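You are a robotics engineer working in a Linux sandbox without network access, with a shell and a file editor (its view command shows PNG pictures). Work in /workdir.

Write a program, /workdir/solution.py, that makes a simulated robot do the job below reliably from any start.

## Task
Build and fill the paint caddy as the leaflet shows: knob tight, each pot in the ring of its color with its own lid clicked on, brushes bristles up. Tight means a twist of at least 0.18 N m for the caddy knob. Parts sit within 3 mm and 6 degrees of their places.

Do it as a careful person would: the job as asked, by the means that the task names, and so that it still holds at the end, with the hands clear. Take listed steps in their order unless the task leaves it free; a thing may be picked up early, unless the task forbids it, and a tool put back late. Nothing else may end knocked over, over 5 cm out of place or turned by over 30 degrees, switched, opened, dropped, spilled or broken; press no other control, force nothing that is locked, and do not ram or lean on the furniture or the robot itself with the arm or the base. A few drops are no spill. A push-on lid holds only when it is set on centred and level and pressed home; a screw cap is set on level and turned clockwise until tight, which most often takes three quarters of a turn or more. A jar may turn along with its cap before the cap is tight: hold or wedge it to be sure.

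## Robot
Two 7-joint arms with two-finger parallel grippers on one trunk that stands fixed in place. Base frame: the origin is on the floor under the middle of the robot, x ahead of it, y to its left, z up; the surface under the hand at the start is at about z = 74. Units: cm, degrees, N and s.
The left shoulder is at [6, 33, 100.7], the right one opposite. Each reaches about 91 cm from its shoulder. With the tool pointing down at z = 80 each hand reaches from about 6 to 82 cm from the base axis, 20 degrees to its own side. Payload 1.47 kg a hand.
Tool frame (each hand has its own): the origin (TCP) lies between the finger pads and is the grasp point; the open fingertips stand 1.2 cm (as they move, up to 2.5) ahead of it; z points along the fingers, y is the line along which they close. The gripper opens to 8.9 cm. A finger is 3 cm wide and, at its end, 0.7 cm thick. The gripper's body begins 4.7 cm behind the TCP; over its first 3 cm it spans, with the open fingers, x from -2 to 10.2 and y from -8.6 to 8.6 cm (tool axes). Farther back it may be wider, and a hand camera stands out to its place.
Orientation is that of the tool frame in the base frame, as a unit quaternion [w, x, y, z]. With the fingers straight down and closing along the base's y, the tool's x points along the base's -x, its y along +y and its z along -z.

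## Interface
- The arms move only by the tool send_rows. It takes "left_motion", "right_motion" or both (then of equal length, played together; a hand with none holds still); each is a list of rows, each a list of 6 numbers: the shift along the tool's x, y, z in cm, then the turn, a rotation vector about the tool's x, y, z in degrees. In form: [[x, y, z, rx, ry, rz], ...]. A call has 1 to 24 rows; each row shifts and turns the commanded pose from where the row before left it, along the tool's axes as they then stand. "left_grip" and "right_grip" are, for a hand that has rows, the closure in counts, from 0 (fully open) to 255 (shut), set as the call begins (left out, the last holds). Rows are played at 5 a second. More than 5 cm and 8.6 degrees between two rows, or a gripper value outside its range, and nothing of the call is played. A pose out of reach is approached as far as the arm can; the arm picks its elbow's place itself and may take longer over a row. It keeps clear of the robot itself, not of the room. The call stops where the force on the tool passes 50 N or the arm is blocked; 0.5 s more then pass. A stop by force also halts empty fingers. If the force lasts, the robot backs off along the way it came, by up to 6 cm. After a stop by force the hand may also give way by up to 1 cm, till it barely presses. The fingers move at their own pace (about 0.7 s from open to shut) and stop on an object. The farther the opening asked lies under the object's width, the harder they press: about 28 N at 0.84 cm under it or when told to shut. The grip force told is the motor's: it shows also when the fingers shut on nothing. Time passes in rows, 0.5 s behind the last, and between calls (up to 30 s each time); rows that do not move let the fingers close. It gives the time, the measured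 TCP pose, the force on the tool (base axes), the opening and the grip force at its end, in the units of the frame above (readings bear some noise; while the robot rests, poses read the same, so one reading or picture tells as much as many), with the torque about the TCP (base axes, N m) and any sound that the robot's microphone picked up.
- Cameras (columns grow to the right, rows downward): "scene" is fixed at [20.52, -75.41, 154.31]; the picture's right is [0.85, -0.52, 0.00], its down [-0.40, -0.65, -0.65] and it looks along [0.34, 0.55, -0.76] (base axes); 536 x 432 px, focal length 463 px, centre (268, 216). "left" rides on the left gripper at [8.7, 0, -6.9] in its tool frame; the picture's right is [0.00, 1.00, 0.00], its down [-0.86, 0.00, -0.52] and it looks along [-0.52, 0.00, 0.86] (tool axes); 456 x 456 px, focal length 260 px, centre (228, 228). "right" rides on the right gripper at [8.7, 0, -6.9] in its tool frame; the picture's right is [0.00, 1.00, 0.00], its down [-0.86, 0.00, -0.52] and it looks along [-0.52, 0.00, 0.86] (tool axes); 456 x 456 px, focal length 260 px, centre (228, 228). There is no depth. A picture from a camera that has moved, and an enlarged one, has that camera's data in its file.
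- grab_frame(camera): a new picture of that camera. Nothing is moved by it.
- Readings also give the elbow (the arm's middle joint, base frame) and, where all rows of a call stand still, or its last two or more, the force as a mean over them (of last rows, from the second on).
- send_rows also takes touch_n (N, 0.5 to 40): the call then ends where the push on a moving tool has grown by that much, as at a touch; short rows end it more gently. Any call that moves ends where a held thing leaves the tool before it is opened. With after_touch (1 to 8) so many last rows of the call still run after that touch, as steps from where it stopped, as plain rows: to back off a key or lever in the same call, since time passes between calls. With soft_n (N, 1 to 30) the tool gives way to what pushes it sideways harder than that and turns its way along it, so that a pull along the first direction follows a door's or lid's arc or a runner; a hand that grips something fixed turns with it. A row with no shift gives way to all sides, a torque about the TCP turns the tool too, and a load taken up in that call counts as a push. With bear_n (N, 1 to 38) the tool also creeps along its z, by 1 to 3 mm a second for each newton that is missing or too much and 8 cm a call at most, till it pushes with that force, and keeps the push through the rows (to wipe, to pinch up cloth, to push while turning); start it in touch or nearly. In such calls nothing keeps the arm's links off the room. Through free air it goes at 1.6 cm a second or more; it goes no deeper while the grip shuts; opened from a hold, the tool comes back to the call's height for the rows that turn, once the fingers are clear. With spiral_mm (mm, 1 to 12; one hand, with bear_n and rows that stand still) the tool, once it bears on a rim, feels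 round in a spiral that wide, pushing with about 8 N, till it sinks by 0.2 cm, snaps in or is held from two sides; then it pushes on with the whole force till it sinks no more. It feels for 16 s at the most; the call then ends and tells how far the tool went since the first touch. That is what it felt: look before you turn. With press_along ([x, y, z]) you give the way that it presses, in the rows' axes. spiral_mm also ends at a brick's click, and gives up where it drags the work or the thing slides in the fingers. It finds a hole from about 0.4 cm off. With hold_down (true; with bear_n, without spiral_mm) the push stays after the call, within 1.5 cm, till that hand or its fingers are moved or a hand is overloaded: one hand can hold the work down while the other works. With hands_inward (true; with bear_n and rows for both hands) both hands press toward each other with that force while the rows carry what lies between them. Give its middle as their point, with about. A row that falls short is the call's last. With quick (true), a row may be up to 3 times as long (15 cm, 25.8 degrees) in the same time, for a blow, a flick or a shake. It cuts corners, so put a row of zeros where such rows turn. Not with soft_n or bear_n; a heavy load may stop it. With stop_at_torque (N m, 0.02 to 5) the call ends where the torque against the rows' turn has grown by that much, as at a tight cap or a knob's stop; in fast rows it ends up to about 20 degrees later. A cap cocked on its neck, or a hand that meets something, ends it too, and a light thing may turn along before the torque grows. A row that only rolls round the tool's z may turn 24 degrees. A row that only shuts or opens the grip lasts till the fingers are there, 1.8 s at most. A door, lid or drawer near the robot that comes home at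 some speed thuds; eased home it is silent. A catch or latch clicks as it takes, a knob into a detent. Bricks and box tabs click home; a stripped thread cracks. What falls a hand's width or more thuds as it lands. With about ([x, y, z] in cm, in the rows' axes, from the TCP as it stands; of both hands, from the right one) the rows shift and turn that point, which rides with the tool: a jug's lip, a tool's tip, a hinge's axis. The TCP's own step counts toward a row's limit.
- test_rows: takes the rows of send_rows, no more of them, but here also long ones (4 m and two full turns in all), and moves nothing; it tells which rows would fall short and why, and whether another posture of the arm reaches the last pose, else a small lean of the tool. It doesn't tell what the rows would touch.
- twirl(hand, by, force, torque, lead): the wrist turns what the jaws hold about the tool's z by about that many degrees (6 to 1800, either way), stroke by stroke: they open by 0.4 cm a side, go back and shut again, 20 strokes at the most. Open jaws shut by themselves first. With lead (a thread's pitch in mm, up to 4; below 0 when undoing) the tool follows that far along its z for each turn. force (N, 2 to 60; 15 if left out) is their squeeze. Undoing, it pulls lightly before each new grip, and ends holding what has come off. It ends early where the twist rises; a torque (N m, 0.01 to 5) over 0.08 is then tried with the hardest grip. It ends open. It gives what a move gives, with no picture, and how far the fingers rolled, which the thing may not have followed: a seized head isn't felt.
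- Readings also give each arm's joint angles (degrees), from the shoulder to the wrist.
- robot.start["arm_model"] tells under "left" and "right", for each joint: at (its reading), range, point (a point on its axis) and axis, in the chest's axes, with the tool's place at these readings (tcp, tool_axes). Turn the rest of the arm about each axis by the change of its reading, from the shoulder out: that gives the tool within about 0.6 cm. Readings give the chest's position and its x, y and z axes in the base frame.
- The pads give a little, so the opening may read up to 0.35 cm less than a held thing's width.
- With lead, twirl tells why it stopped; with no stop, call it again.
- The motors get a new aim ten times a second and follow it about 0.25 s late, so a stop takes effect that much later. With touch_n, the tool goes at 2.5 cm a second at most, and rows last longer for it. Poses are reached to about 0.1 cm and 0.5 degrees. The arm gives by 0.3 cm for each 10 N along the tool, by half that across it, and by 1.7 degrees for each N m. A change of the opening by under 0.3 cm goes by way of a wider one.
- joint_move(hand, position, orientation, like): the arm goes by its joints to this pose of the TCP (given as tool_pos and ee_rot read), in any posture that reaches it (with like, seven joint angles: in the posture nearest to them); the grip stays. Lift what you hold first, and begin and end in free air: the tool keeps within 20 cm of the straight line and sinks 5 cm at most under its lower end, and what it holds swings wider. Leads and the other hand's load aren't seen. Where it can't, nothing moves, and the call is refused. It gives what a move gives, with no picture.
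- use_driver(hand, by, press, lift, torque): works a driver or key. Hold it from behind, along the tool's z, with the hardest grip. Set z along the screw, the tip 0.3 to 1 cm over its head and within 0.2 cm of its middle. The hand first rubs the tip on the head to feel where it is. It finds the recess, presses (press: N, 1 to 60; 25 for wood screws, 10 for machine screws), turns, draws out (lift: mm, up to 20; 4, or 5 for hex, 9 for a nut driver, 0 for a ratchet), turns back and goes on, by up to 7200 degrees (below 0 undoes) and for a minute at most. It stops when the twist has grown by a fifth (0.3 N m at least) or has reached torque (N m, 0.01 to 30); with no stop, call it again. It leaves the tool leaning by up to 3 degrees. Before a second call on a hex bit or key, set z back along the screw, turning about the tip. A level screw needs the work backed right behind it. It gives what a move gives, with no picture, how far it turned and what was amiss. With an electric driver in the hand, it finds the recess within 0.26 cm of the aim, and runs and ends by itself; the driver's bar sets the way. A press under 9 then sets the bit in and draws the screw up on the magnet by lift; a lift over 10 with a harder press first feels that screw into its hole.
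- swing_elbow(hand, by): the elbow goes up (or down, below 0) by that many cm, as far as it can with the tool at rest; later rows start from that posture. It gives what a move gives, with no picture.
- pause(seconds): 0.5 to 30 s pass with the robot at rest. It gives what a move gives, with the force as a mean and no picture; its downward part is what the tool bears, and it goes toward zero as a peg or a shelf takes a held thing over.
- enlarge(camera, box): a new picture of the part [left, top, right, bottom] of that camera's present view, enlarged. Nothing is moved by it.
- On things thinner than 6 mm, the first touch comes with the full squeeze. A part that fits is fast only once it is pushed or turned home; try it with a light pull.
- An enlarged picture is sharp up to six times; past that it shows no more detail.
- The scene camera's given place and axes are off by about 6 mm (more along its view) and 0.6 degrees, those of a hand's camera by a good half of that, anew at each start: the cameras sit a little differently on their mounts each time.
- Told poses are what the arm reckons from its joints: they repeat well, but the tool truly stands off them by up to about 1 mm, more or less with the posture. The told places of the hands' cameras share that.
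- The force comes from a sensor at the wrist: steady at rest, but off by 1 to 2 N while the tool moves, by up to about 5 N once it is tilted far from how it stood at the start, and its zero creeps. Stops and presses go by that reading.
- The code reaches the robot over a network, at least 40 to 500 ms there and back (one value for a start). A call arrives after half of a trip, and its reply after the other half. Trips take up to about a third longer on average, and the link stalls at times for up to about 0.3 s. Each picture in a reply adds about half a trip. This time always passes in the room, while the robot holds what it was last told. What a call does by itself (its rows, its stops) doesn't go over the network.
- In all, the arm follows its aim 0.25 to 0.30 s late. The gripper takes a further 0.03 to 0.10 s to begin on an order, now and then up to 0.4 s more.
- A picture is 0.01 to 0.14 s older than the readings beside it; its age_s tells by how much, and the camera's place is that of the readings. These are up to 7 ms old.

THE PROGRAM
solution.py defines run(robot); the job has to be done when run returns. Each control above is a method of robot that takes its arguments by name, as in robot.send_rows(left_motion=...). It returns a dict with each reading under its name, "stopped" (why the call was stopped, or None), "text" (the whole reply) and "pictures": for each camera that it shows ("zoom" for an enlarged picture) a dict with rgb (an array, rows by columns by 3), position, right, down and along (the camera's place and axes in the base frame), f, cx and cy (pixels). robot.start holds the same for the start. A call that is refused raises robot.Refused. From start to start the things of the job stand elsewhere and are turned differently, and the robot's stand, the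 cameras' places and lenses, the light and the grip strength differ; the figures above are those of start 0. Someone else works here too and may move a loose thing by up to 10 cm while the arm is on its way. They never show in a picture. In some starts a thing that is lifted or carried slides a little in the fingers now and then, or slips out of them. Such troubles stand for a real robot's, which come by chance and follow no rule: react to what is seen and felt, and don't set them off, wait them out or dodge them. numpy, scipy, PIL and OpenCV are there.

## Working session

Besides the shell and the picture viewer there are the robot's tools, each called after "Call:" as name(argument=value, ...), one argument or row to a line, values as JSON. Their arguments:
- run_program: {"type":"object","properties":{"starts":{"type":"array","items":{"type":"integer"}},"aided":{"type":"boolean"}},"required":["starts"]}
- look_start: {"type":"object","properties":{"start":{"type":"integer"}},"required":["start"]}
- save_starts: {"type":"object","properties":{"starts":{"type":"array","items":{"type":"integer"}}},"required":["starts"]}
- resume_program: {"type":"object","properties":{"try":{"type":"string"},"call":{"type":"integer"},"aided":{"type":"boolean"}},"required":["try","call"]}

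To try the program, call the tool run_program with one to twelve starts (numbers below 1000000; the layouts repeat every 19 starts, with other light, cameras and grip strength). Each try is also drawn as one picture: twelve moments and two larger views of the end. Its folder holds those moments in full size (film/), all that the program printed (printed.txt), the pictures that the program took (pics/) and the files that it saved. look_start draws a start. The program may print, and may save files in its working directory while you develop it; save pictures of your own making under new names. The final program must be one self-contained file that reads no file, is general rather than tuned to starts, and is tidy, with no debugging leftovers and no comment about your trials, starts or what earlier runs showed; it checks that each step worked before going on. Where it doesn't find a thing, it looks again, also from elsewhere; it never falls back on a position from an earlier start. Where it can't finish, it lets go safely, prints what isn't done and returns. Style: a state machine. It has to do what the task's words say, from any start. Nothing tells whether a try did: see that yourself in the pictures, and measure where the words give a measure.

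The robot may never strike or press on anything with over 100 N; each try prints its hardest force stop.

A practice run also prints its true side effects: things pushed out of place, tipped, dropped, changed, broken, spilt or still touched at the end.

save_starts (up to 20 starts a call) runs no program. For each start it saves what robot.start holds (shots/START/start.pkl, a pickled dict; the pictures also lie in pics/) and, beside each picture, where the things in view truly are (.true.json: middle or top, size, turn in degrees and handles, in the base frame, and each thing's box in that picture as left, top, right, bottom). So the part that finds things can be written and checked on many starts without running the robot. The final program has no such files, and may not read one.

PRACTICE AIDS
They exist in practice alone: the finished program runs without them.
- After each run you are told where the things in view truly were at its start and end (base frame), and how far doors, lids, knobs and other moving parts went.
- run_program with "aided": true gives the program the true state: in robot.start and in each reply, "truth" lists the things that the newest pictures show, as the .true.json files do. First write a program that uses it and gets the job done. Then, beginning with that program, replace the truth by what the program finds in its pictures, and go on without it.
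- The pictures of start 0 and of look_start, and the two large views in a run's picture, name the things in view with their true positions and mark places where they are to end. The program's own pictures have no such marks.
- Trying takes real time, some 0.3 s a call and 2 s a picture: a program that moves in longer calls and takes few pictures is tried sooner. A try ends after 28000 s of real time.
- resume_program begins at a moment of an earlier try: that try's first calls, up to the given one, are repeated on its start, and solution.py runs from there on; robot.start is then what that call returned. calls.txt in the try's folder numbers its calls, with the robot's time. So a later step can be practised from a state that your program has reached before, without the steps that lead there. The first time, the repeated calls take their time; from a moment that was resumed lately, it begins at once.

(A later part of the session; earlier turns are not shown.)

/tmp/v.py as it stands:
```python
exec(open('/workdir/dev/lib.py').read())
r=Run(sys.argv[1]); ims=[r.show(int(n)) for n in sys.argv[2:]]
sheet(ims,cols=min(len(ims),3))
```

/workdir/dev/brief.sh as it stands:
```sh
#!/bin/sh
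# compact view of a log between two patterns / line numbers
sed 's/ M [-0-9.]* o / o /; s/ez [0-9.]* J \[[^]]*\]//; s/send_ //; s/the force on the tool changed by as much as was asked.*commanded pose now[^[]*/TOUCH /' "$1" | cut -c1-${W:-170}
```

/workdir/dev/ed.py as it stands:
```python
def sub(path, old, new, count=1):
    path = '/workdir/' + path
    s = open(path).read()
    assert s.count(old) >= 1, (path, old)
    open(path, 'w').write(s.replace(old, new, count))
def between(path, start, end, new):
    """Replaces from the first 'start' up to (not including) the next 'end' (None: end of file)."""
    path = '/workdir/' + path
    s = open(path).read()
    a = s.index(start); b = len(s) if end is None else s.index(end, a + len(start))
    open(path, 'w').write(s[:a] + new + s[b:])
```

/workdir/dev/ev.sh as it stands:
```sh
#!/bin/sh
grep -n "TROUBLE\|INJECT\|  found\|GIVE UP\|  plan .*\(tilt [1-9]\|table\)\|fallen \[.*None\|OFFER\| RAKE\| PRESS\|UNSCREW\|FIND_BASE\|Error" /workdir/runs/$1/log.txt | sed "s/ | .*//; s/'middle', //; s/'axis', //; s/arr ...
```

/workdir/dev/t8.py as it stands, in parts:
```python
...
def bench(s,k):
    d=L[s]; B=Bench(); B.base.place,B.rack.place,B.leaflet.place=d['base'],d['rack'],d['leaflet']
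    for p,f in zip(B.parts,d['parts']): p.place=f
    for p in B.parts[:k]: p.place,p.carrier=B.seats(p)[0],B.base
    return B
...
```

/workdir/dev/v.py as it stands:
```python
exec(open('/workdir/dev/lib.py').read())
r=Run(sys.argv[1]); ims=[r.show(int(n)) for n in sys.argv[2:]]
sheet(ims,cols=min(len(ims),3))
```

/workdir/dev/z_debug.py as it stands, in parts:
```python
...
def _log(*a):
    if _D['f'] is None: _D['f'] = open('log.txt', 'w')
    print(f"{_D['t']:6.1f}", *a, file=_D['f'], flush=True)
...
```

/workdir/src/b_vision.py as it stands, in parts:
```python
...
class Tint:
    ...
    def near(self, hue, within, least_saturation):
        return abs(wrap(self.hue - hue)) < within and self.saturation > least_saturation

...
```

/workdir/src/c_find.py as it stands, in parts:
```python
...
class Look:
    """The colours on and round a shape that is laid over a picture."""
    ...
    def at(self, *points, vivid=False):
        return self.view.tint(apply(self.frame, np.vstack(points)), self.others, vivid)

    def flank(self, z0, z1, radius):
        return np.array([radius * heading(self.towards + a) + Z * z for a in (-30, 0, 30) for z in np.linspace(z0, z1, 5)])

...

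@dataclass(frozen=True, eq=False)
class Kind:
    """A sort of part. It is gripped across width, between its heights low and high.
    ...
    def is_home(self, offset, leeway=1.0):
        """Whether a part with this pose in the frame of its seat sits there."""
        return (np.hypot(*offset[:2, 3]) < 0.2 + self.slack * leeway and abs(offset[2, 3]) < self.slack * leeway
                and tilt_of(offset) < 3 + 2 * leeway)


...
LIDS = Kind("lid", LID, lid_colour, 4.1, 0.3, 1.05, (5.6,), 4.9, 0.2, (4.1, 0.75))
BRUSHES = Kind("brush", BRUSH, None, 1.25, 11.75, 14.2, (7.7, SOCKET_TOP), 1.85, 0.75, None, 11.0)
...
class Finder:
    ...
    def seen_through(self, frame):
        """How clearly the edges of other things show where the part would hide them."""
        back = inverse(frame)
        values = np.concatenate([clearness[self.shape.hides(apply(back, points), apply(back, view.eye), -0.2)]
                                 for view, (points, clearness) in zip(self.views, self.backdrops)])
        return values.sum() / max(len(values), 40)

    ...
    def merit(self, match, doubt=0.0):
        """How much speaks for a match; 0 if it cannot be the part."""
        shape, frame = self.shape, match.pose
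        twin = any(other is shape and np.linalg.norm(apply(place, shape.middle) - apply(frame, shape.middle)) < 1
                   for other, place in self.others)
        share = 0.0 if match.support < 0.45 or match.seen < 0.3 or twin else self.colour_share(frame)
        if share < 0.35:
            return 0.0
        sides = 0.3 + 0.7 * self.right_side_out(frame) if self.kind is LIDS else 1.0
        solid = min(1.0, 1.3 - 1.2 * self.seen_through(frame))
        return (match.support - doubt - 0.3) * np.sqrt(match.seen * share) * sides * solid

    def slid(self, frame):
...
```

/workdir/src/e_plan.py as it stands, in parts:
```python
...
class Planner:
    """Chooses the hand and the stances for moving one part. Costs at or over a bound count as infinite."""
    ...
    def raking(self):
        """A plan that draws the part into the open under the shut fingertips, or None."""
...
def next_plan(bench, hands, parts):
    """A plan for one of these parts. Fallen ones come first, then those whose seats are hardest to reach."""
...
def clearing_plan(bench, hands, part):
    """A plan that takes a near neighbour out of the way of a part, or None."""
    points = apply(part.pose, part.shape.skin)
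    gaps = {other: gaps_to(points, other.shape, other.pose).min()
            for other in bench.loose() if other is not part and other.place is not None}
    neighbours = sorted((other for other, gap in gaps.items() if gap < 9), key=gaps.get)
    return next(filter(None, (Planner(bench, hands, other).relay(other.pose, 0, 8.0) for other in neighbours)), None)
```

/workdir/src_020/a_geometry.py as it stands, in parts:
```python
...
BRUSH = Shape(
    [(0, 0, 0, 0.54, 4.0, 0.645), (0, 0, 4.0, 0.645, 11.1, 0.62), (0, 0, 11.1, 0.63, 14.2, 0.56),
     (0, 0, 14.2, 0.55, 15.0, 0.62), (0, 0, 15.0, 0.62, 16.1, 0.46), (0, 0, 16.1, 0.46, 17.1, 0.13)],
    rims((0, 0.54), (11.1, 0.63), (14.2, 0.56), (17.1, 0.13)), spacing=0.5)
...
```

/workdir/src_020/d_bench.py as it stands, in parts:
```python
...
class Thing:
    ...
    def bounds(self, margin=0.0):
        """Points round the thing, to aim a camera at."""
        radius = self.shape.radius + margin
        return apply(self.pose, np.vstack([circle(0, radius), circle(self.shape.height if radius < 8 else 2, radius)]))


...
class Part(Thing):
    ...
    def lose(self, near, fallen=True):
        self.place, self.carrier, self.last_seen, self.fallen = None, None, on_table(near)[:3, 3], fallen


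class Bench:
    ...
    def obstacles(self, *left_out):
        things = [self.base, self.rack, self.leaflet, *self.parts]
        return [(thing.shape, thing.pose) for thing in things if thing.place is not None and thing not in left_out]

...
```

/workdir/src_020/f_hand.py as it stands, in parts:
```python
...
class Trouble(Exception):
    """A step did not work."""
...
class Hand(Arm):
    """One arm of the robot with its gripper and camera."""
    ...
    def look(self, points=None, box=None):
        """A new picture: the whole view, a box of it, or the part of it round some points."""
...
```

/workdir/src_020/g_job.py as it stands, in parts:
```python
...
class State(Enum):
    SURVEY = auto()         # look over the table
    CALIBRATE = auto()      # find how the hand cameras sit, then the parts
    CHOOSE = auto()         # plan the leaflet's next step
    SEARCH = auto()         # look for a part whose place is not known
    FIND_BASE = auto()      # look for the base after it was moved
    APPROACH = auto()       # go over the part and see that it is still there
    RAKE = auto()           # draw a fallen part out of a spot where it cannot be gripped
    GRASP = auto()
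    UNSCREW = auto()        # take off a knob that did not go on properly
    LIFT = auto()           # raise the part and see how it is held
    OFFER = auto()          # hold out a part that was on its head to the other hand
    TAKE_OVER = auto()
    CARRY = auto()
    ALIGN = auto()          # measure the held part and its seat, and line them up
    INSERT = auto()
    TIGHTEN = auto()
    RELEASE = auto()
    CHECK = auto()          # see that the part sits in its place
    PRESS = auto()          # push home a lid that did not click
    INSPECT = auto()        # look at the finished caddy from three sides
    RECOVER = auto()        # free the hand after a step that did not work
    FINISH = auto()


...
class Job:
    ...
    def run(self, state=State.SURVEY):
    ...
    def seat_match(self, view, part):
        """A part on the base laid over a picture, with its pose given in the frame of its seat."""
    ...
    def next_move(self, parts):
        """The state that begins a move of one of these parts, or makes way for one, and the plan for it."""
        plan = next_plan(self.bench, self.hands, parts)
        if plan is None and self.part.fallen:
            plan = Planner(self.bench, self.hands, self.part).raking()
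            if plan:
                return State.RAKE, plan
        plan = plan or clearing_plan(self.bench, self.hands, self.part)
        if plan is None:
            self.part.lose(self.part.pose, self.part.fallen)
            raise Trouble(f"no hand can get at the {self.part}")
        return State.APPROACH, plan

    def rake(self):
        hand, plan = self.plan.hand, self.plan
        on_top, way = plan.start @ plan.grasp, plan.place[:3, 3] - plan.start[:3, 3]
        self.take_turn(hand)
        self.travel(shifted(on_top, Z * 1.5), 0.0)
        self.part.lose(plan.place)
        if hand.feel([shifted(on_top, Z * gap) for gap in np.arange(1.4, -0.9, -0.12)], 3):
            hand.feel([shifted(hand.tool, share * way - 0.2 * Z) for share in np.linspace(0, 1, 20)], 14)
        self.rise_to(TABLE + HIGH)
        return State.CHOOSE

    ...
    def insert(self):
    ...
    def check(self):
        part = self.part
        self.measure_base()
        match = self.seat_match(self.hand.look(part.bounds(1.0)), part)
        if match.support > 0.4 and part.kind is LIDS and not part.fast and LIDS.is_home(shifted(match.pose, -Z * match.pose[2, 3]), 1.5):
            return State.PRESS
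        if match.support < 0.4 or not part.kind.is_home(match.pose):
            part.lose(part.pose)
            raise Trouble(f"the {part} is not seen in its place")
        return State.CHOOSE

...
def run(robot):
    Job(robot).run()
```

View /tmp/a.png

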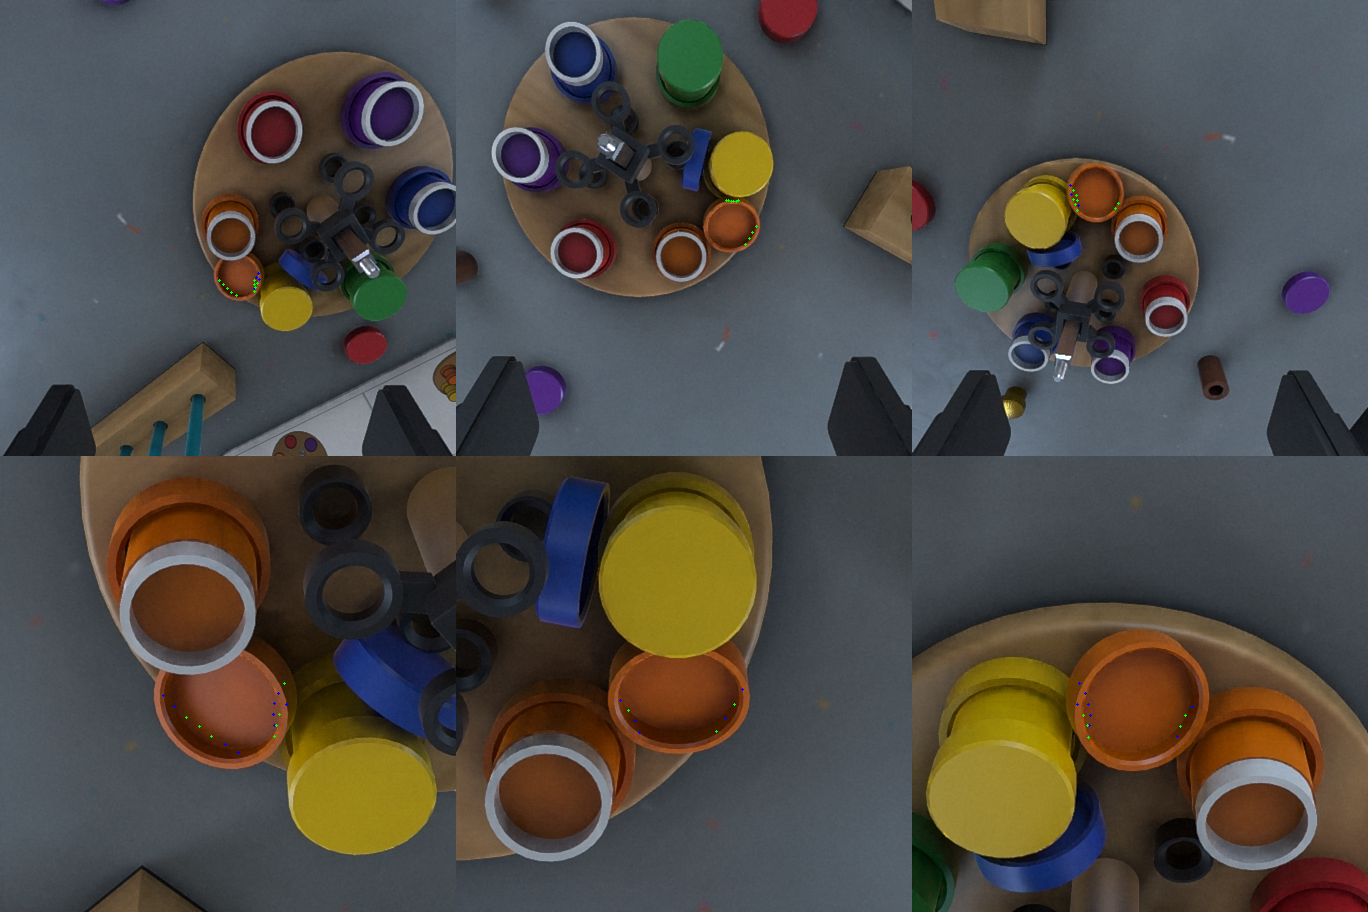

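```bash
cd /workdir && python3 - <<'EOF'
import sys; sys.path.insert(0,'dev')
from ed import *
P='src/c_find.py'
sub(P,"        if share < 0.35:\n","        if share < 0.35 or self.seen_through(frame) > 0.7:\n")
sub(P,"        solid = min(1.0, 1.3 - 1.2 * self.seen_through(frame))\n","")
sub(P," * sides * solid\n"," * sides\n")
sub(P,'''@dataclass(frozen=True, eq=False)
class Kind:''','''def bristles_up(look):
    return not look.at(look.flank(14.6, 16.0, 0.65)).near(190, 18, 0.45)


@dataclass(frozen=True, eq=False)
class Kind:''')
G='src/g_job.py'
between(G,"        plan = next_plan(self.bench, self.hands, parts)\n","    def rake(self)",'''        plan = next_plan(self.bench, self.hands, parts) or clearing_plan(self.bench, self.hands, self.part)
        if plan:
            return State.APPROACH, plan
        plan = Planner(self.bench, self.hands, self.part).raking()
        if plan:
            return State.RAKE, plan
        self.part.lose(self.part.pose, self.part.fallen)
        raise Trouble(f"no hand can get at the {self.part}")

''')
sub(G,"draw a fallen part out of","draw a part out of")
sub(G,'''        match = self.seat_match(self.hand.look(part.bounds(1.0)), part)
''','''        view = self.hand.look(part.bounds(1.0))
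        match = self.seat_match(view, part)
''')
sub(G,'''        if match.support < 0.4 or not part.kind.is_home(match.pose):
''','''        upended = part.kind is BRUSHES and not bristles_up(Look(view, BRUSH, part.pose @ match.pose, self.bench.obstacles(part)))
        if match.support < 0.4 or not part.kind.is_home(match.pose) or upended:
''')
EOF
cat > dev/z_test.py <<'EOF'

# ---- development tail: forced states on start 0, the plain job elsewhere
_MAIN = MAIN
def MENU(key, rng): return [4, 6, 10, 12, 16], 1, [('pot', 90), ('brush', 60, 0.0, 0.2)]
def MAIN(j):
    if np.linalg.norm(np.subtract(j.robot.start['right_tool_pos'], (43.75, -14.87, 99.52))) > 0.2:
        Job.carry = _carry
        return j.run()
    nm, feel = Job.next_move, Hand.feel
    def nm2(self, parts):
        p = self.part
        if not getattr(p, 'raked', 0) and (p.fallen or p.kind is LIDS):
            p.raked = 1; plan = Planner(self.bench, self.hands, p).raking(); _log('  forced rake', plan and plan.place[:3, 3] - plan.start[:3, 3])
            if plan: return State.RAKE, plan
        return nm(self, parts)
    def feel2(self, poses, force):
        if force == 11 and j.part.colour == 'yellow':
            _log('  weak insert'); r = feel(self, poses, 1.8); return r
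        return feel(self, poses, force)
    Job.next_move, Hand.feel = nm2, feel2
    _MAIN(j)
SEED = 2
CAP = 2600
EOF
sh dev/build.sh dev/z_debug.py dev/z_inject.py dev/z_test.py
```

```text
2441 solution.py
```

Call:
run_program(
  starts=[0,56,63,68],
)

```text
start 0: the program ran to its end; ended at 997 s after 432 calls; force stops 0; side effects: none; picture: runs/021_start0/film.png
truly, at the start (base frame, cm): caddy base middle [60.5, -6.3, 81.0], turned -77.0 degrees; red paint pot middle [79.0, 26.1, 75.9], turned 150.0 degrees; orange paint pot middle [42.5, 34.7, 75.9], turned -114.0 degrees; yellow paint pot middle [36.9, -5.7, 75.9], turned -161.0 degrees; green paint pot middle [61.3, 15.1, 75.9], turned 85.0 degrees; blue paint pot middle [47.0, 10.6, 75.9], turned -38.0 degrees; purple paint pot middle [40.4, 24.6, 75.9], turned 172.0 degrees; spacer tube middle [43.2, 1.9, 76.6], turned 76.0 degrees; brush holder middle [69.5, 32.1, 74.9], turned 26.0 degrees; carrying grip middle [49.9, 19.0, 76.0], turned 149.0 degrees; chubby brush middle [67.8, -25.9, 83.1], turned 94.0 degrees; chubby brush middle [68.2, -31.4, 83.1], turned 164.0 degrees; chubby brush middle [68.6, -36.9, 83.1], turned -126.0 degrees; chubby brush middle [69.0, -42.3, 83.1], turned -56.0 degrees; red pot lid middle [56.9, -47.5, 74.6], turned -115.0 degrees; orange pot lid middle [42.0, -25.3, 74.6], turned -164.0 degrees
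truly, at the end (base frame, cm): caddy base middle [60.5, -6.3, 81.0], turned -77.0 degrees; red paint pot middle [53.5, -7.9, 77.7], turned 104.0 degrees; orange paint pot middle [42.5, 34.7, 75.9], turned -114.0 degrees; yellow paint pot middle [65.6, -11.5, 77.7], turned 22.0 degrees; green paint pot middle [61.3, 15.1, 75.9], turned 85.0 degrees; blue paint pot middle [47.0, 10.6, 75.9], turned -38.0 degrees; purple paint pot middle [40.4, 24.6, 75.9], turned 172.0 degrees; spacer tube middle [45.8, 5.2, 75.1], turned 150.0 degrees; brush holder middle [69.5, 32.1, 74.9], turned 26.0 degrees; carrying grip middle [49.9, 19.0, 76.0], turned 149.0 degrees; chubby brush middle [67.8, -25.9, 83.1], turned 94.0 degrees; chubby brush middle [68.2, -31.4, 83.1], turned 164.0 degrees; chubby brush middle [68.6, -36.9, 83.1], turned -126.0 degrees; chubby brush middle [62.2, -3.6, 84.3], turned 156.0 degrees; red pot lid middle [53.5, -7.9, 79.5], turned -67.0 degrees; orange pot lid middle [42.0, -25.3, 74.6], turned -164.0 degrees
Trouble: injected drop
Trouble: injected drop
Trouble: the teal brush is not seen in its place
The caddy is built and filled.

start 56: the program ran to its end; ended at 1278 s after 601 calls; force stops 0; side effects: none; picture: runs/021_start56/film.png
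truly, at the start (base frame, cm): caddy base middle [59.1, 2.5, 81.0], turned -91.0 degrees; red paint pot middle [67.7, 52.1, 75.9], turned 24.0 degrees; orange paint pot middle [81.1, 25.8, 75.9], turned -164.0 degrees; yellow paint pot middle [41.0, 16.1, 75.9], turned 132.0 degrees; green paint pot middle [67.7, 19.2, 75.9], turned 92.0 degrees; blue paint pot middle [61.9, 34.1, 75.9], turned -1.0 degrees; purple paint pot middle [38.0, 43.4, 75.9], turned -43.0 degrees; spacer tube middle [59.5, 19.0, 76.6], turned -176.0 degrees; brush holder middle [38.6, 0.6, 74.9], turned 81.0 degrees; carrying grip middle [46.2, 22.6, 76.0], turned 130.0 degrees; chubby brush middle [63.8, -15.7, 83.1], turned 73.0 degrees; chubby brush middle [62.2, -21.0, 83.1], turned 143.0 degrees; chubby brush middle [60.6, -26.2, 83.1], turned -147.0 degrees; chubby brush middle [59.0, -31.5, 83.1], turned -77.0 degrees; red pot lid middle [51.5, -30.7, 74.6], turned -103.0 degrees; orange pot lid middle [37.5, -11.5, 74.6], turned 56.0 degrees
truly, at the end (base frame, cm): caddy base middle [59.1, 2.5, 81.0], turned -91.0 degrees; red paint pot middle [51.8, 2.7, 77.7], turned -22.0 degrees; orange paint pot middle [55.4, -3.7, 77.7], turned -135.0 degrees; green paint pot middle [66.4, 2.4, 77.7], turned 136.0 degrees; blue paint pot middle [62.9, 8.8, 77.7], turned -166.0 degrees; purple paint pot middle [55.6, 8.9, 77.7], turned 8.0 degrees; spacer tube middle [59.1, 2.4, 78.4], turned 167.0 degrees; brush holder middle [59.1, 2.5, 81.9], turned 89.0 degrees; carrying grip middle [59.1, 2.5, 84.8], turned 128.0 degrees; chubby brush middle [61.4, 4.8, 84.3], turned 74.0 degrees; chubby brush middle [61.4, 0.1, 84.3], turned 69.0 degrees; chubby brush middle [56.9, 4.7, 84.3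], turned 124.0 degrees; chubby brush middle [56.8, 0.4, 84.3], turned -39.0 degrees; red pot lid middle [51.8, 2.7, 79.5], turned -45.0 degrees; orange pot lid middle [55.4, -3.7, 79.5], turned 55.0 degrees; yellow pot lid middle [62.6, -3.9, 79.5], turned 109.0 degrees
Trouble: the left hand did not get where it was sent (stopped in row 18 (left hand): the held thing left the tool; the commanded pose is now the measured one)
Trouble: the left hand did not get where it was sent (stopped in row 3 (left hand): the held thing left the tool; the commanded pose is now the measured one)
The caddy is built and filled.

start 63: the program ran to its end; ended at 1101 s after 577 calls; force stops 0; side effects: none; picture: runs/021_start63/film.png
truly, at the start (base frame, cm): caddy base middle [60.2, -11.1, 81.0], turned -82.0 degrees; red paint pot middle [53.9, 5.4, 75.9], turned -41.0 degrees; orange paint pot middle [79.2, 18.0, 75.9], turned 134.0 degrees; yellow paint pot middle [51.6, 28.3, 75.9], turned -7.0 degrees; green paint pot middle [48.3, 13.4, 75.9], turned -76.0 degrees; blue paint pot middle [64.6, 31.3, 75.9], turned 88.0 degrees; purple paint pot middle [40.0, 25.8, 75.9], turned 157.0 degrees; spacer tube middle [39.7, -13.2, 76.6], turned 113.0 degrees; brush holder middle [39.2, 11.7, 74.9], turned -147.0 degrees; carrying grip middle [57.2, 24.6, 76.0], turned 87.0 degrees; chubby brush middle [64.0, -27.4, 83.1], turned 88.0 degrees; chubby brush middle [63.8, -32.9, 83.1], turned 158.0 degrees; chubby brush middle [63.6, -38.4, 83.1], turned -132.0 degrees; chubby brush middle [63.4, -43.9, 83.1], turned -62.0 degrees; red pot lid middle [42.4, -24.3, 74.6], turned -77.0 degrees; orange pot lid middle [75.6, -43.5, 74.6], turned -59.0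 degrees
truly, at the end (base frame, cm): caddy base middle [60.2, -11.1, 81.0], turned -81.0 degrees; red paint pot middle [53.0, -12.2, 77.7], turned -40.0 degrees; orange paint pot middle [57.6, -17.8, 77.7], turned 75.0 degrees; yellow paint pot middle [64.8, -16.8, 77.7], turned 2.0 degrees; green paint pot middle [67.4, -9.9, 77.7], turned -144.0 degrees; blue paint pot middle [62.9, -4.3, 77.7], turned 22.0 degrees; purple paint pot middle [55.6, -5.4, 77.7], turned -176.0 degrees; spacer tube middle [60.2, -11.1, 78.4], turned 45.0 degrees; brush holder middle [60.2, -11.1, 81.9], turned -82.0 degrees; carrying grip middle [60.2, -11.1, 84.8], turned 50.0 degrees; chubby brush middle [62.1, -8.5, 84.3], turned 99.0 degrees; chubby brush middle [62.8, -13.0, 84.3], turned 79.0 degrees; chubby brush middle [57.5, -9.2, 84.3], turned -120.0 degrees; chubby brush middle [58.3, -13.6, 84.3], turned 0.0 degrees; red pot lid middle [53.0, -12.2, 79.5], turned -53.0 degrees; orange pot lid middle [57.6, -17.8, 79.5], turned 133.0 degrees
The caddy is built and filled.

start 68: the program ran to its end; ended at 1094 s after 556 calls; force stops 0; side effects: none; picture: runs/021_start68/film.png
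truly, at the start (base frame, cm): caddy base middle [61.6, 1.0, 81.0], turned -91.0 degrees; red paint pot middle [75.9, 6.8, 75.9], turned -23.0 degrees; orange paint pot middle [75.3, 18.7, 75.9], turned 122.0 degrees; yellow paint pot middle [66.3, 35.1, 75.9], turned 57.0 degrees; green paint pot middle [86.7, 25.9, 75.9], turned 67.0 degrees; blue paint pot middle [37.8, 0.3, 75.9], turned 47.0 degrees; purple paint pot middle [43.4, 21.1, 75.9], turned -51.0 degrees; spacer tube middle [44.6, 1.6, 76.6], turned 158.0 degrees; brush holder middle [58.6, 25.3, 74.9], turned -168.0 degrees; carrying grip middle [77.4, -8.7, 76.0], turned -135.0 degrees; chubby brush middle [70.0, -19.7, 83.1], turned 90.0 degrees; chubby brush middle [70.0, -25.2, 83.1], turned 160.0 degrees; chubby brush middle [70.0, -30.7, 83.1], turned -130.0 degrees; chubby brush middle [70.0, -36.2, 83.1], turned -60.0 degrees; red pot lid middle [66.5, -44.3, 74.6], turned -130.0 degrees; orange pot lid middle [74.1, -43.4, 74.6], turned 76.0 degrees
truly, at the end (base frame, cm): caddy base middle [61.6, 1.0, 81.0], turned -91.0 degrees; red paint pot middle [54.4, 1.1, 77.7], turned -52.0 degrees; orange paint pot middle [58.0, -5.3, 77.7], turned 159.0 degrees; yellow paint pot middle [65.3, -5.4, 77.7], turned -41.0 degrees; green paint pot middle [68.9, 0.9, 77.7], turned -8.0 degrees; blue paint pot middle [65.4, 7.3, 77.7], turned 54.0 degrees; purple paint pot middle [58.1, 7.3, 77.7], turned 61.0 degrees; spacer tube middle [61.6, 0.9, 78.4], turned 164.0 degrees; brush holder middle [61.6, 1.0, 81.9], turned 89.0 degrees; carrying grip middle [61.7, 1.0, 84.8], turned -102.0 degrees; chubby brush middle [64.0, 3.3, 84.3], turned 76.0 degrees; chubby brush middle [63.8, -1.3,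 84.3], turned 69.0 degrees; chubby brush middle [59.5, 3.3, 84.3], turned -138.0 degrees; chubby brush middle [59.3, -1.2, 84.3], turned -15.0 degrees; red pot lid middle [54.4, 1.1, 79.5], turned -17.0 degrees; orange pot lid middle [58.0, -5.3, 79.5], turned -165.0 degrees
The caddy is built and filled.
```

```bash
cd /workdir; W=150 sh dev/brief.sh runs/021_start0/log.txt | grep -n -A7 "RAKE\|weak insert\| PRESS" | grep -v "swing\|grip': 0}" | cut -c1-165 | head -70; W=170 sh dev/ev.sh 021_start0
```

```text
244: 382.5 RAKE red lid
245- 388.7    #188 l 24  p [44.7, 41.17, 91.53] F [0.3, -0.6, -0.7] o 4.55   
246- 391.7    #189 l 12  p [43.8, 46.0, 108.01] F [0.0, -0.3, -0.5] o 4.55   
247- 396.8    #190 r 22 {'right_grip': 255} p [56.99, -47.49, 79.07] F [0.0, 0.5, 0.3] o 0.0   
248- 400.2    #191 r 21 {'touch_n': 3} p [57.05, -47.5, 77.72] F [0.2, 0.4, 0.6] o 0.0  stopped in row 14 (right hand): TOUCH 
249- 405.0    #192 r 21 {'touch_n': 14} p [50.52, -45.22, 77.66] F [1.4, -0.1, 4.3] o 0.0   
250- 407.4    #193 r 9  p [50.51, -45.27, 97.4] F [0.0, 0.2, -0.1] o 0.0   
251- 407.4 CHOOSE red lid
--
294: 488.2   weak insert
295- 491.3    #230 r 17 {'touch_n': 1.8} p [65.56, -11.39, 81.65] F [0.2, 0.4, -0.1] o 4.08  stopped in row 13 (right hand): TOUCH ['heard: snap']
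296- 491.3 RELEASE yellow lid
297- 492.5    #231 r 1 {'right_grip': 109} p [65.59, -11.38, 81.74] F [0.1, 0.3, 0.2] o 5.12   
298- 493.7    #232 r 3  p [65.55, -11.42, 84.25] F [0.2, 0.2, 0.1] o 5.12   
299- 493.7 CHECK yellow lid
300- 493.7       fit BASE pic#233 s0.87 v0.75 at [60.38 -6.15 74.05] shift [-0.01 -0.02  0.05] turn [ 0.   -0.    0.01] tilt 0.0
301- 493.7       fit LID pic#234 s0.85 v1.00 at [ 65.48 -11.39  78.98] shift [0.05 0.01 0.03] turn [-0.06 -0.02 -0.  ] tilt 0.1
--
406: 708.2 RAKE teal brush
407- 722.1    #325 r 24 {'right_grip': 255} p [44.13, -52.29, 79.14] F [0.2, 0.0, 0.6] o 0.0   
408- 725.6    #326 r 21 {'touch_n': 3} p [44.05, -52.38, 77.79] F [0.2, 0.1, 0.7] o 0.0  stopped in row 15 (right hand): TOUCH 
409- 730.5    #327 r 21 {'touch_n': 14} p [49.48, -47.92, 77.58] F [0.1, 0.0, 0.6] o 0.0   
410- 732.9    #328 r 9  p [49.44, -47.93, 97.45] F [0.0, 0.1, 0.5] o 0.0   
411- 732.9 CHOOSE teal brush
412- 732.9 SEARCH teal brush
92: 134.9   INJECT tilt [90.  0.  0.] at [40.57 -8.99 88.35]
97: 142.6 TROUBLE injected drop
122: 197.3   found yellow pot (([41.87,  2.43, 75.84]), ([0.94, 0.34, 0.02]), 'fallen', True, 'carrier', False)
124: 197.3   plan yellow pot left cost 14.0 lean 50 at [40.09  1.78 75.8 ] tilt 89 yaw 20 -> (45, 0) table
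170: 293.8   found yellow pot (([37.01,  8.97, 75.9 ]), ([0., 0., 1.]), 'fallen', False, 'carrier', False)
243: 382.5   plan red lid right cost 0.1 lean 0 at [ 56.88 -47.51  74.  ] tilt 0 yaw 0 -> (0, 0) table
244: 382.5 RAKE red lid
268: 456.1   found red lid (([ 51.35, -45.57,  74.53]), ([0., 0., 1.]), 'fallen', False, 'carrier', False)
352: 550.0   INJECT tilt [ 0. 60.  0.] at [ 68.97 -42.25  95.32]
357: 557.3 TROUBLE injected drop
369: 579.9       fallen [278, 281, 284] None
378: 612.6       fallen [288, 292, 295] None
387: 646.6       fallen [299, 303, 306] None
402: 708.2   found teal brush (([ 47.84, -56.95,  74.66]), ([-0.63,  0.77,  0.  ]), 'fallen', True, 'carrier', False)
405: 708.2   plan teal brush right cost 4.2 lean 90 at [ 53.27 -63.56  74.64] tilt 90 yaw 129 -> (129, 90) table
406: 708.2 RAKE teal brush
425: 781.9   found teal brush (([ 49.05, -56.07,  74.65]), ([-0.62,  0.79, -0.  ]), 'fallen', True, 'carrier', False)
427: 781.9   plan teal brush right cost 8.4 lean -89 at [ 54.31 -62.81  74.68] tilt 90 yaw 128 -> (16, 90) table
471: 875.0   found teal brush (([ 37.07, -12.06,  74.71]), ([-0.71, -0.7 , -0.01]), 'fallen', True, 'carrier', False)
473: 875.0   plan teal brush left cost 2.5 lean 50 at [43.17 -6.07 74.81] tilt 91 yaw 44 -> (-99, 0) base
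510: 929.8 TROUBLE the teal brush is not seen in its place
530: 979.8   found teal brush (([62.35, -3.66, 84.41]), ([-0., -0.,  1.]), 'fallen', False, 'carrier', True)
```

```bash
cd /workdir && W=170 sh dev/ev.sh 021_start56; cat dev/stat.py | head -40; python3 dev/stat.py 021_start56 021_start63 021_start68
```

```text
125: 190.3 TROUBLE the left hand did not get where it was sent (stopped in row 18 (left hand): the held thing left the tool; the commanded pose is now the measured one)
147: 254.5   found black brush holder (([44.05,  1.18, 74.9 ]), ([0., 0., 1.]), 'fallen', False, 'carrier', False)
341: 646.8 TROUBLE the left hand did not get where it was sent (stopped in row 3 (left hand): the held thing left the tool; the commanded pose is now the measured one)
360: 698.4   found blue pot (([60.75, 34.29, 75.9 ]), ([0., 0., 1.]), 'fallen', False, 'carrier', False)
import re,sys,numpy as np
for run in sys.argv[1:]:
    L=open(f'/workdir/runs/{run}/log.txt').read().split('\n'); state=''; print('==',run); plans=[]; last=None
    for l in L:
        m=re.match(r'\s*([\d.]+) ([A-Z_]+) ?(.*)',l)
        if m and m[2]!='TROUBLE':
            if m[2]=='ALIGN' and state.startswith('INSERT'): print(m[1],'JAM',m[3])
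            if m[2] in('SEARCH','PRESS','FIND_BASE','LOOK_FOR'): print(m[1],m[2],m[3])
            if m[2]=='CHOOSE' and state.startswith('APPROACH'): print(m[1],'REPLAN',m[3])
            state=m[2]+' '+m[3]
        t=l[:6]
        num=lambda s:np.array([float(x) for x in s.split()])
        if 'TROUBLE' in l: print(l[:110])
        if ' truth ' in l and 'brush' not in l: print(re.sub(r"'size.*'yaw",'yaw',l)[:150])
        if 'Traceback' in l or 'Error' in l or 'REFUSED' in l: print(l[:200])
        m=re.search(r'hold: .*change \[(.*?)\] turn \[(.*?)\]',l)
        if m and (np.linalg.norm(num(m[1]))>.17 or np.linalg.norm(num(m[2]))>1.5): print(t,'SLIDE',state,num(m[1]),num(m[2]))
        m=re.search(r'plan (.*) (left|right) cost ([\d.]+) lean (-?\d+).* (base|table)',l)
        if m and (float(m[3])>5.5 or m[5]=='table'): print(t,'plan',m.groups())
        m=re.search(r'fit (\w+) pic#(\d+) s([\d.]+) v([\d.]+) .*shift \[(.*?)\] turn \[(.*?)\] tilt ([\d.]+)',l)
        if m and not state.startswith(('CALIB','SEARCH')):
            sh,tu=num(m[5]),num(m[6])
            if float(m[3])<.6 or state.startswith(('CHECK','INSPECT')) and (np.linalg.norm(sh)>.2 or np.linalg.norm(tu)>2) or m[1]=='BASE' and (np.linalg.norm(sh)>.35 or abs(tu[2])>.6): print(t,state,'fit',m[1],m[2],m[3],m[4],sh,tu)
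        if 'twirl' in l: print(t,'twirl',re.sub(r'F \[.*J \[.*?\]','',l[l.index(' p ['):])[:150])
        m=re.search(r"heard: ([^']*)",l)
        if m and m[1]!='snap': print(t,state,'heard',m[1])
        m=re.search(r'J \[(.*?)\]',l)
        if m and abs(int(m[1].split(',')[2]))>45 and last!=state: print(t,state,'J',m[1]); last=state
    print('snaps',sum('heard: snap' in l for l in L),'swings',sum(' swing ' in l for l in L),'joint moves',sum(' joint ' in l for l in L))
== 021_start56
 148.3 SLIDE LIFT grey spacer [-0.03 -0.    0.76] [ 0.21 -0.   -0.  ]
 190.3 CARRY black brush holder heard thud
 190.3 TROUBLE the left hand did not get where it was sent (stopped in row 18 (left hand): the held thing left
 190.3 CARRY black brush holder heard thud | stopped in row 18 (left hand): the held thing left the tool; the commanded pose is now the measured one
193.7 SEARCH black brush holder
 299.6 SLIDE ALIGN black brush holder [-0.    0.    0.55] [-0. -0. -0.]
352.8 JAM brown carrying grip
 463.6 twirl  p [59.18, 2.53, 90.46]   ['fingers rolled: 1060.0', 'strokes: 7']
 523.7 twirl  p [59.09, 2.54, 90.37]   ['fingers rolled: 900.0', 'strokes: 6']
 557.4 twirl  p [59.11, 2.55, 90.32]  the twist at the wrist rose to the torque asked for ['fingers rolled: 207.0', 'strokes: 4']
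 646.8 TROUBLE the left hand did not get where it was sent (stopped in row 3 (left hand): the held thing left 
651.0 SEARCH blue pot
 941.9 plan ('blue lid', 'right', '5.7', '-10', 'base')
 967.1 SLIDE ALIGN blue lid [0.07 0.01 0.01] [-0.12  4.02  0.03]
1252.7 INSPECT teal brush fit LID 592 0.79 0.36 [-0.21 -0.19 -0.43] [-0.66  0.37 -0.  ]
1260.1 INSPECT teal brush fit BRUSH 595 0.59 1.00 [ 0.13 -0.25  0.  ] [-0.17  0.11 -0.  ]
snaps 6 swings 17 joint moves 2
== 021_start63
   5.2 SURVEY  J 72, -13, -56, 106, -11, 82, -162
  76.5 CALIBRATE  J 41, -20, -49, 132, -17, 63, 23
 233.2 plan ('gold knob', 'left', '3.4', '0', 'table')
 357.5 twirl  p [60.18, -11.11, 90.7]   ['fingers rolled: 1050.0', 'strokes: 7']
 417.2 twirl  p [60.3, -11.02, 90.52]   ['fingers rolled: 900.0', 'strokes: 6']
 450.8 twirl  p [60.18, -11.08, 90.38]  the twist at the wrist rose to the torque asked for ['fingers rolled: 206.0', 'strokes: 4']
 452.2 CHECK gold knob fit BASE 169 0.91 0.84 [-0.02  0.    0.05] [0.01 0.01 0.62]
 471.8 SLIDE ALIGN green pot [ 0.03 -0.    0.34] [-0.06  0.    0.  ]
 521.5 plan ('yellow pot', 'left', '4.7', '0', 'table')
 651.9 plan ('orange pot', 'left', '6.0', '15', 'table')
 897.0 SLIDE ALIGN orange lid [-0.01 -0.    0.28] [ 0.02 -0.    0.  ]
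 983.0 SLIDE LIFT teal brush [-0.17 -0.06 -0.07] [ 0.23 -0.79 -0.  ]
1078.4 INSPECT teal brush fit LID 568 0.95 0.31 [0.1  0.1  0.25] [-0.11 -0.05 -0.  ]
1078.4 INSPECT teal brush fit LID 568 0.77 0.65 [ 0.21  0.08 -0.44] [0.02 0.58 0.  ]
1086.2 INSPECT teal brush fit BRUSH 572 0.59 0.68 [ 0.07 -0.03  0.01] [-0.07 -0.14  0.  ]
1086.2 INSPECT teal brush fit BRUSH 572 0.56 0.75 [ 0.04 -0.18  0.  ] [-0.02 -0.21 -0.  ]
snaps 6 swings 8 joint moves 2
== 021_start68
   1.7 SURVEY  J 78, -29, -53, 113, -23, 86, -149
 349.6 twirl  p [61.68, 1.01, 90.42]   ['fingers rolled: 1090.0', 'strokes: 7']
 409.8 twirl  p [61.67, 1.02, 90.32]   ['fingers rolled: 900.0', 'strokes: 6']
 434.5 twirl  p [61.68, 1.05, 90.33]  the twist at the wrist rose to the torque asked for ['fingers rolled: 180.0', 'strokes: 3']
608.5 JAM red pot
 619.4 plan ('green pot', 'left', '6.7', '50', 'base')
1041.2 SLIDE LIFT teal brush [-0.15  0.06 -0.06] [-0.17 -0.46  0.  ]
1076.9 INSPECT teal brush fit KNOB 550 0.80 1.00 [0.07 0.12 0.23] [ 0.54 -0.6  -0.  ]
1076.9 INSPECT teal brush fit BRUSH 550 0.53 1.00 [ 0.14 -0.16 -0.  ] [ 0.13  0.05 -0.  ]
snaps 6 swings 22 joint moves 2
```

```bash
cd /workdir && W=170 sh dev/brief.sh runs/021_start0/log.txt | sed -n 494,510p; n=$(sed -n 505,510p runs/021_start0/log.txt | grep -o "BRUSH pic#[0-9]*" | tail -1 | cut -d'#' -f2); python3 dev/v.py 021_start0 $n; W=170 sh dev/brief.sh runs/021_start68/log.txt | grep -B12 -A12 "608.5 ALIGN"
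```

```text
 915.4 ALIGN teal brush
 915.4       hold: pic#399 s 0.57/0.52/0.57/0.57/0.54 origin in tool [-6.12  0.03  8.31] change [-0.09  0.02  0.07] turn [-0.01 -0.   -0.01] True
 915.4       fit BASE pic#400 s0.84 v0.44 at [60.67 -6.35 74.03] shift [ 0.29 -0.25  0.03] turn [ 0.02 -0.01 -0.33] tilt 0.0
 917.1    #401 l 3  p [62.58, -1.12, 92.57] F [0.9, -0.1, -1.3] o 1.25   
 917.1       hold: pic#402 s 0.59/0.59/0.59/0.59/0.59 origin in tool [-6.12  0.03  8.31] change [-0. -0.  0.] turn [-0.  0.  0.] True
 917.1       fit BASE pic#403 s0.85 v0.45 at [60.68 -6.35 74.04] shift [0.01 0.   0.04] turn [ 0.01 -0.01 -0.04] tilt 0.0
 917.1 INSERT teal brush
 918.9    #404 l 3  p [62.67, -1.17, 92.59] F [0.9, -0.1, -1.6] o 1.25   
 924.3    #405 l 24 {'touch_n': 4} p [62.65, -1.1, 86.35] F [0.8, -0.6, -1.6] o 1.25   
 926.7    #406 l 9 {'touch_n': 4} p [62.63, -1.21, 85.7] F [0.6, 0.2, 1.3] o 1.25   
 926.7 RELEASE teal brush
 927.8    #407 l 1 {'left_grip': 190} p [62.66, -1.21, 85.46] F [0.7, -0.1, -1.5] o 2.21   
 929.8    #408 l 7  p [62.66, -1.23, 97.69] F [1.3, -0.6, -2.0] o 2.21   
 929.8 CHECK teal brush
 929.8       fit BASE pic#409 s0.90 v0.51 at [60.68 -6.39 74.01] shift [-0.01 -0.03  0.01] turn [ 0.   -0.01 -0.03] tilt 0.0
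 929.8       fit BRUSH pic#410 s0.48 v0.91 at [62.22 -3.49 75.86] shift [-0.15 -0.16  0.  ] turn [-0.47 -0.09  0.  ] tilt 0.5
 929.8 TROUBLE the teal brush is not seen in its place | : [-0.3, 0.2, 0.1] | right_mean force: [-0.15, 0.16, 0.03] | right_moment: [-0.03, -0.04, 0.0] | right_opening: 8
 595.9 CARRY red pot
 600.9    #259 l 19  p [53.53, 1.61, 83.82] F [0.2, 0.0, -0.3] o 3.56   
 600.9 ALIGN red pot
 600.9       hold: pic#260 s 0.91/0.91 origin in tool [ 0.22 -0.01  4.45] change [0. 0. 0.] turn [ 0.  0. -0.] True
 600.9       fit BASE pic#261 s0.89 v0.46 at [61.8   0.97 74.03] shift [0.06 0.05 0.03] turn [-0.01  0.    0.  ] tilt 0.0
 602.7    #262 l 3  p [53.58, 1.64, 82.2] F [0.2, 0.3, -0.4] o 3.56   
 602.7       hold: pic#263 s 0.91/0.91 origin in tool [ 0.22 -0.01  4.45] change [-0. -0.  0.] turn [-0.  0.  0.] True
 602.7       fit BASE pic#264 s0.89 v0.45 at [61.78  0.98 74.02] shift [-0.02  0.01  0.02] turn [ 0.   -0.   -0.01] tilt 0.0
 602.7 INSERT red pot
 604.6    #265 l 3  p [53.56, 1.64, 82.19] F [0.3, 0.2, -0.3] o 3.56   
 607.2    #266 l 19 {'touch_n': 4} p [53.64, 1.68, 81.0] F [-0.5, 0.5, -0.4] o 3.56  stopped in row 10 (left hand): TOUCH 
 608.5    #267 l 3  p [53.63, 1.69, 83.85] F [-0.1, 0.2, -0.3] o 3.56   
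 608.5 ALIGN red pot
 608.5       hold: pic#268 s 0.92/0.91 origin in tool [ 0.22 -0.01  4.45] change [-0. -0.  0.] turn [-0.  0.  0.] True
 608.5       fit BASE pic#269 s0.90 v0.47 at [61.79  0.98 74.03] shift [ 0.01 -0.    0.03] turn [-0.   -0.   -0.01] tilt 0.0
 610.5    #270 l 3  p [53.62, 1.7, 82.14] F [-0.1, 0.1, -0.4] o 3.56   
 610.5       hold: pic#271 s 0.91/0.91 origin in tool [ 0.22 -0.01  4.45] change [-0. -0.  0.] turn [-0. -0.  0.] True
 610.5       fit BASE pic#272 s0.88 v0.45 at [61.79  0.97 74.03] shift [-0.   -0.01  0.03] turn [-0. -0.  0.] tilt 0.0
 610.5 INSERT red pot
 612.4    #273 l 3  p [53.56, 1.61, 82.23] F [0.2, 0.5, -0.3] o 3.56   
 616.6    #274 l 19 {'touch_n': 4} p [53.58, 1.6, 80.13] F [0.2, -0.2, 0.4] o 3.56  stopped in row 18 (left hand): TOUCH 
 616.6 RELEASE red pot
 617.8    #275 l 1 {'left_grip': 123} p [53.58, 1.6, 80.12] F [0.0, 0.1, 0.2] o 4.65   
 619.4    #276 l 4  p [53.63, 1.68, 84.04] F [0.1, 0.3, -0.1] o 4.65   
 619.4 CHECK red pot
```

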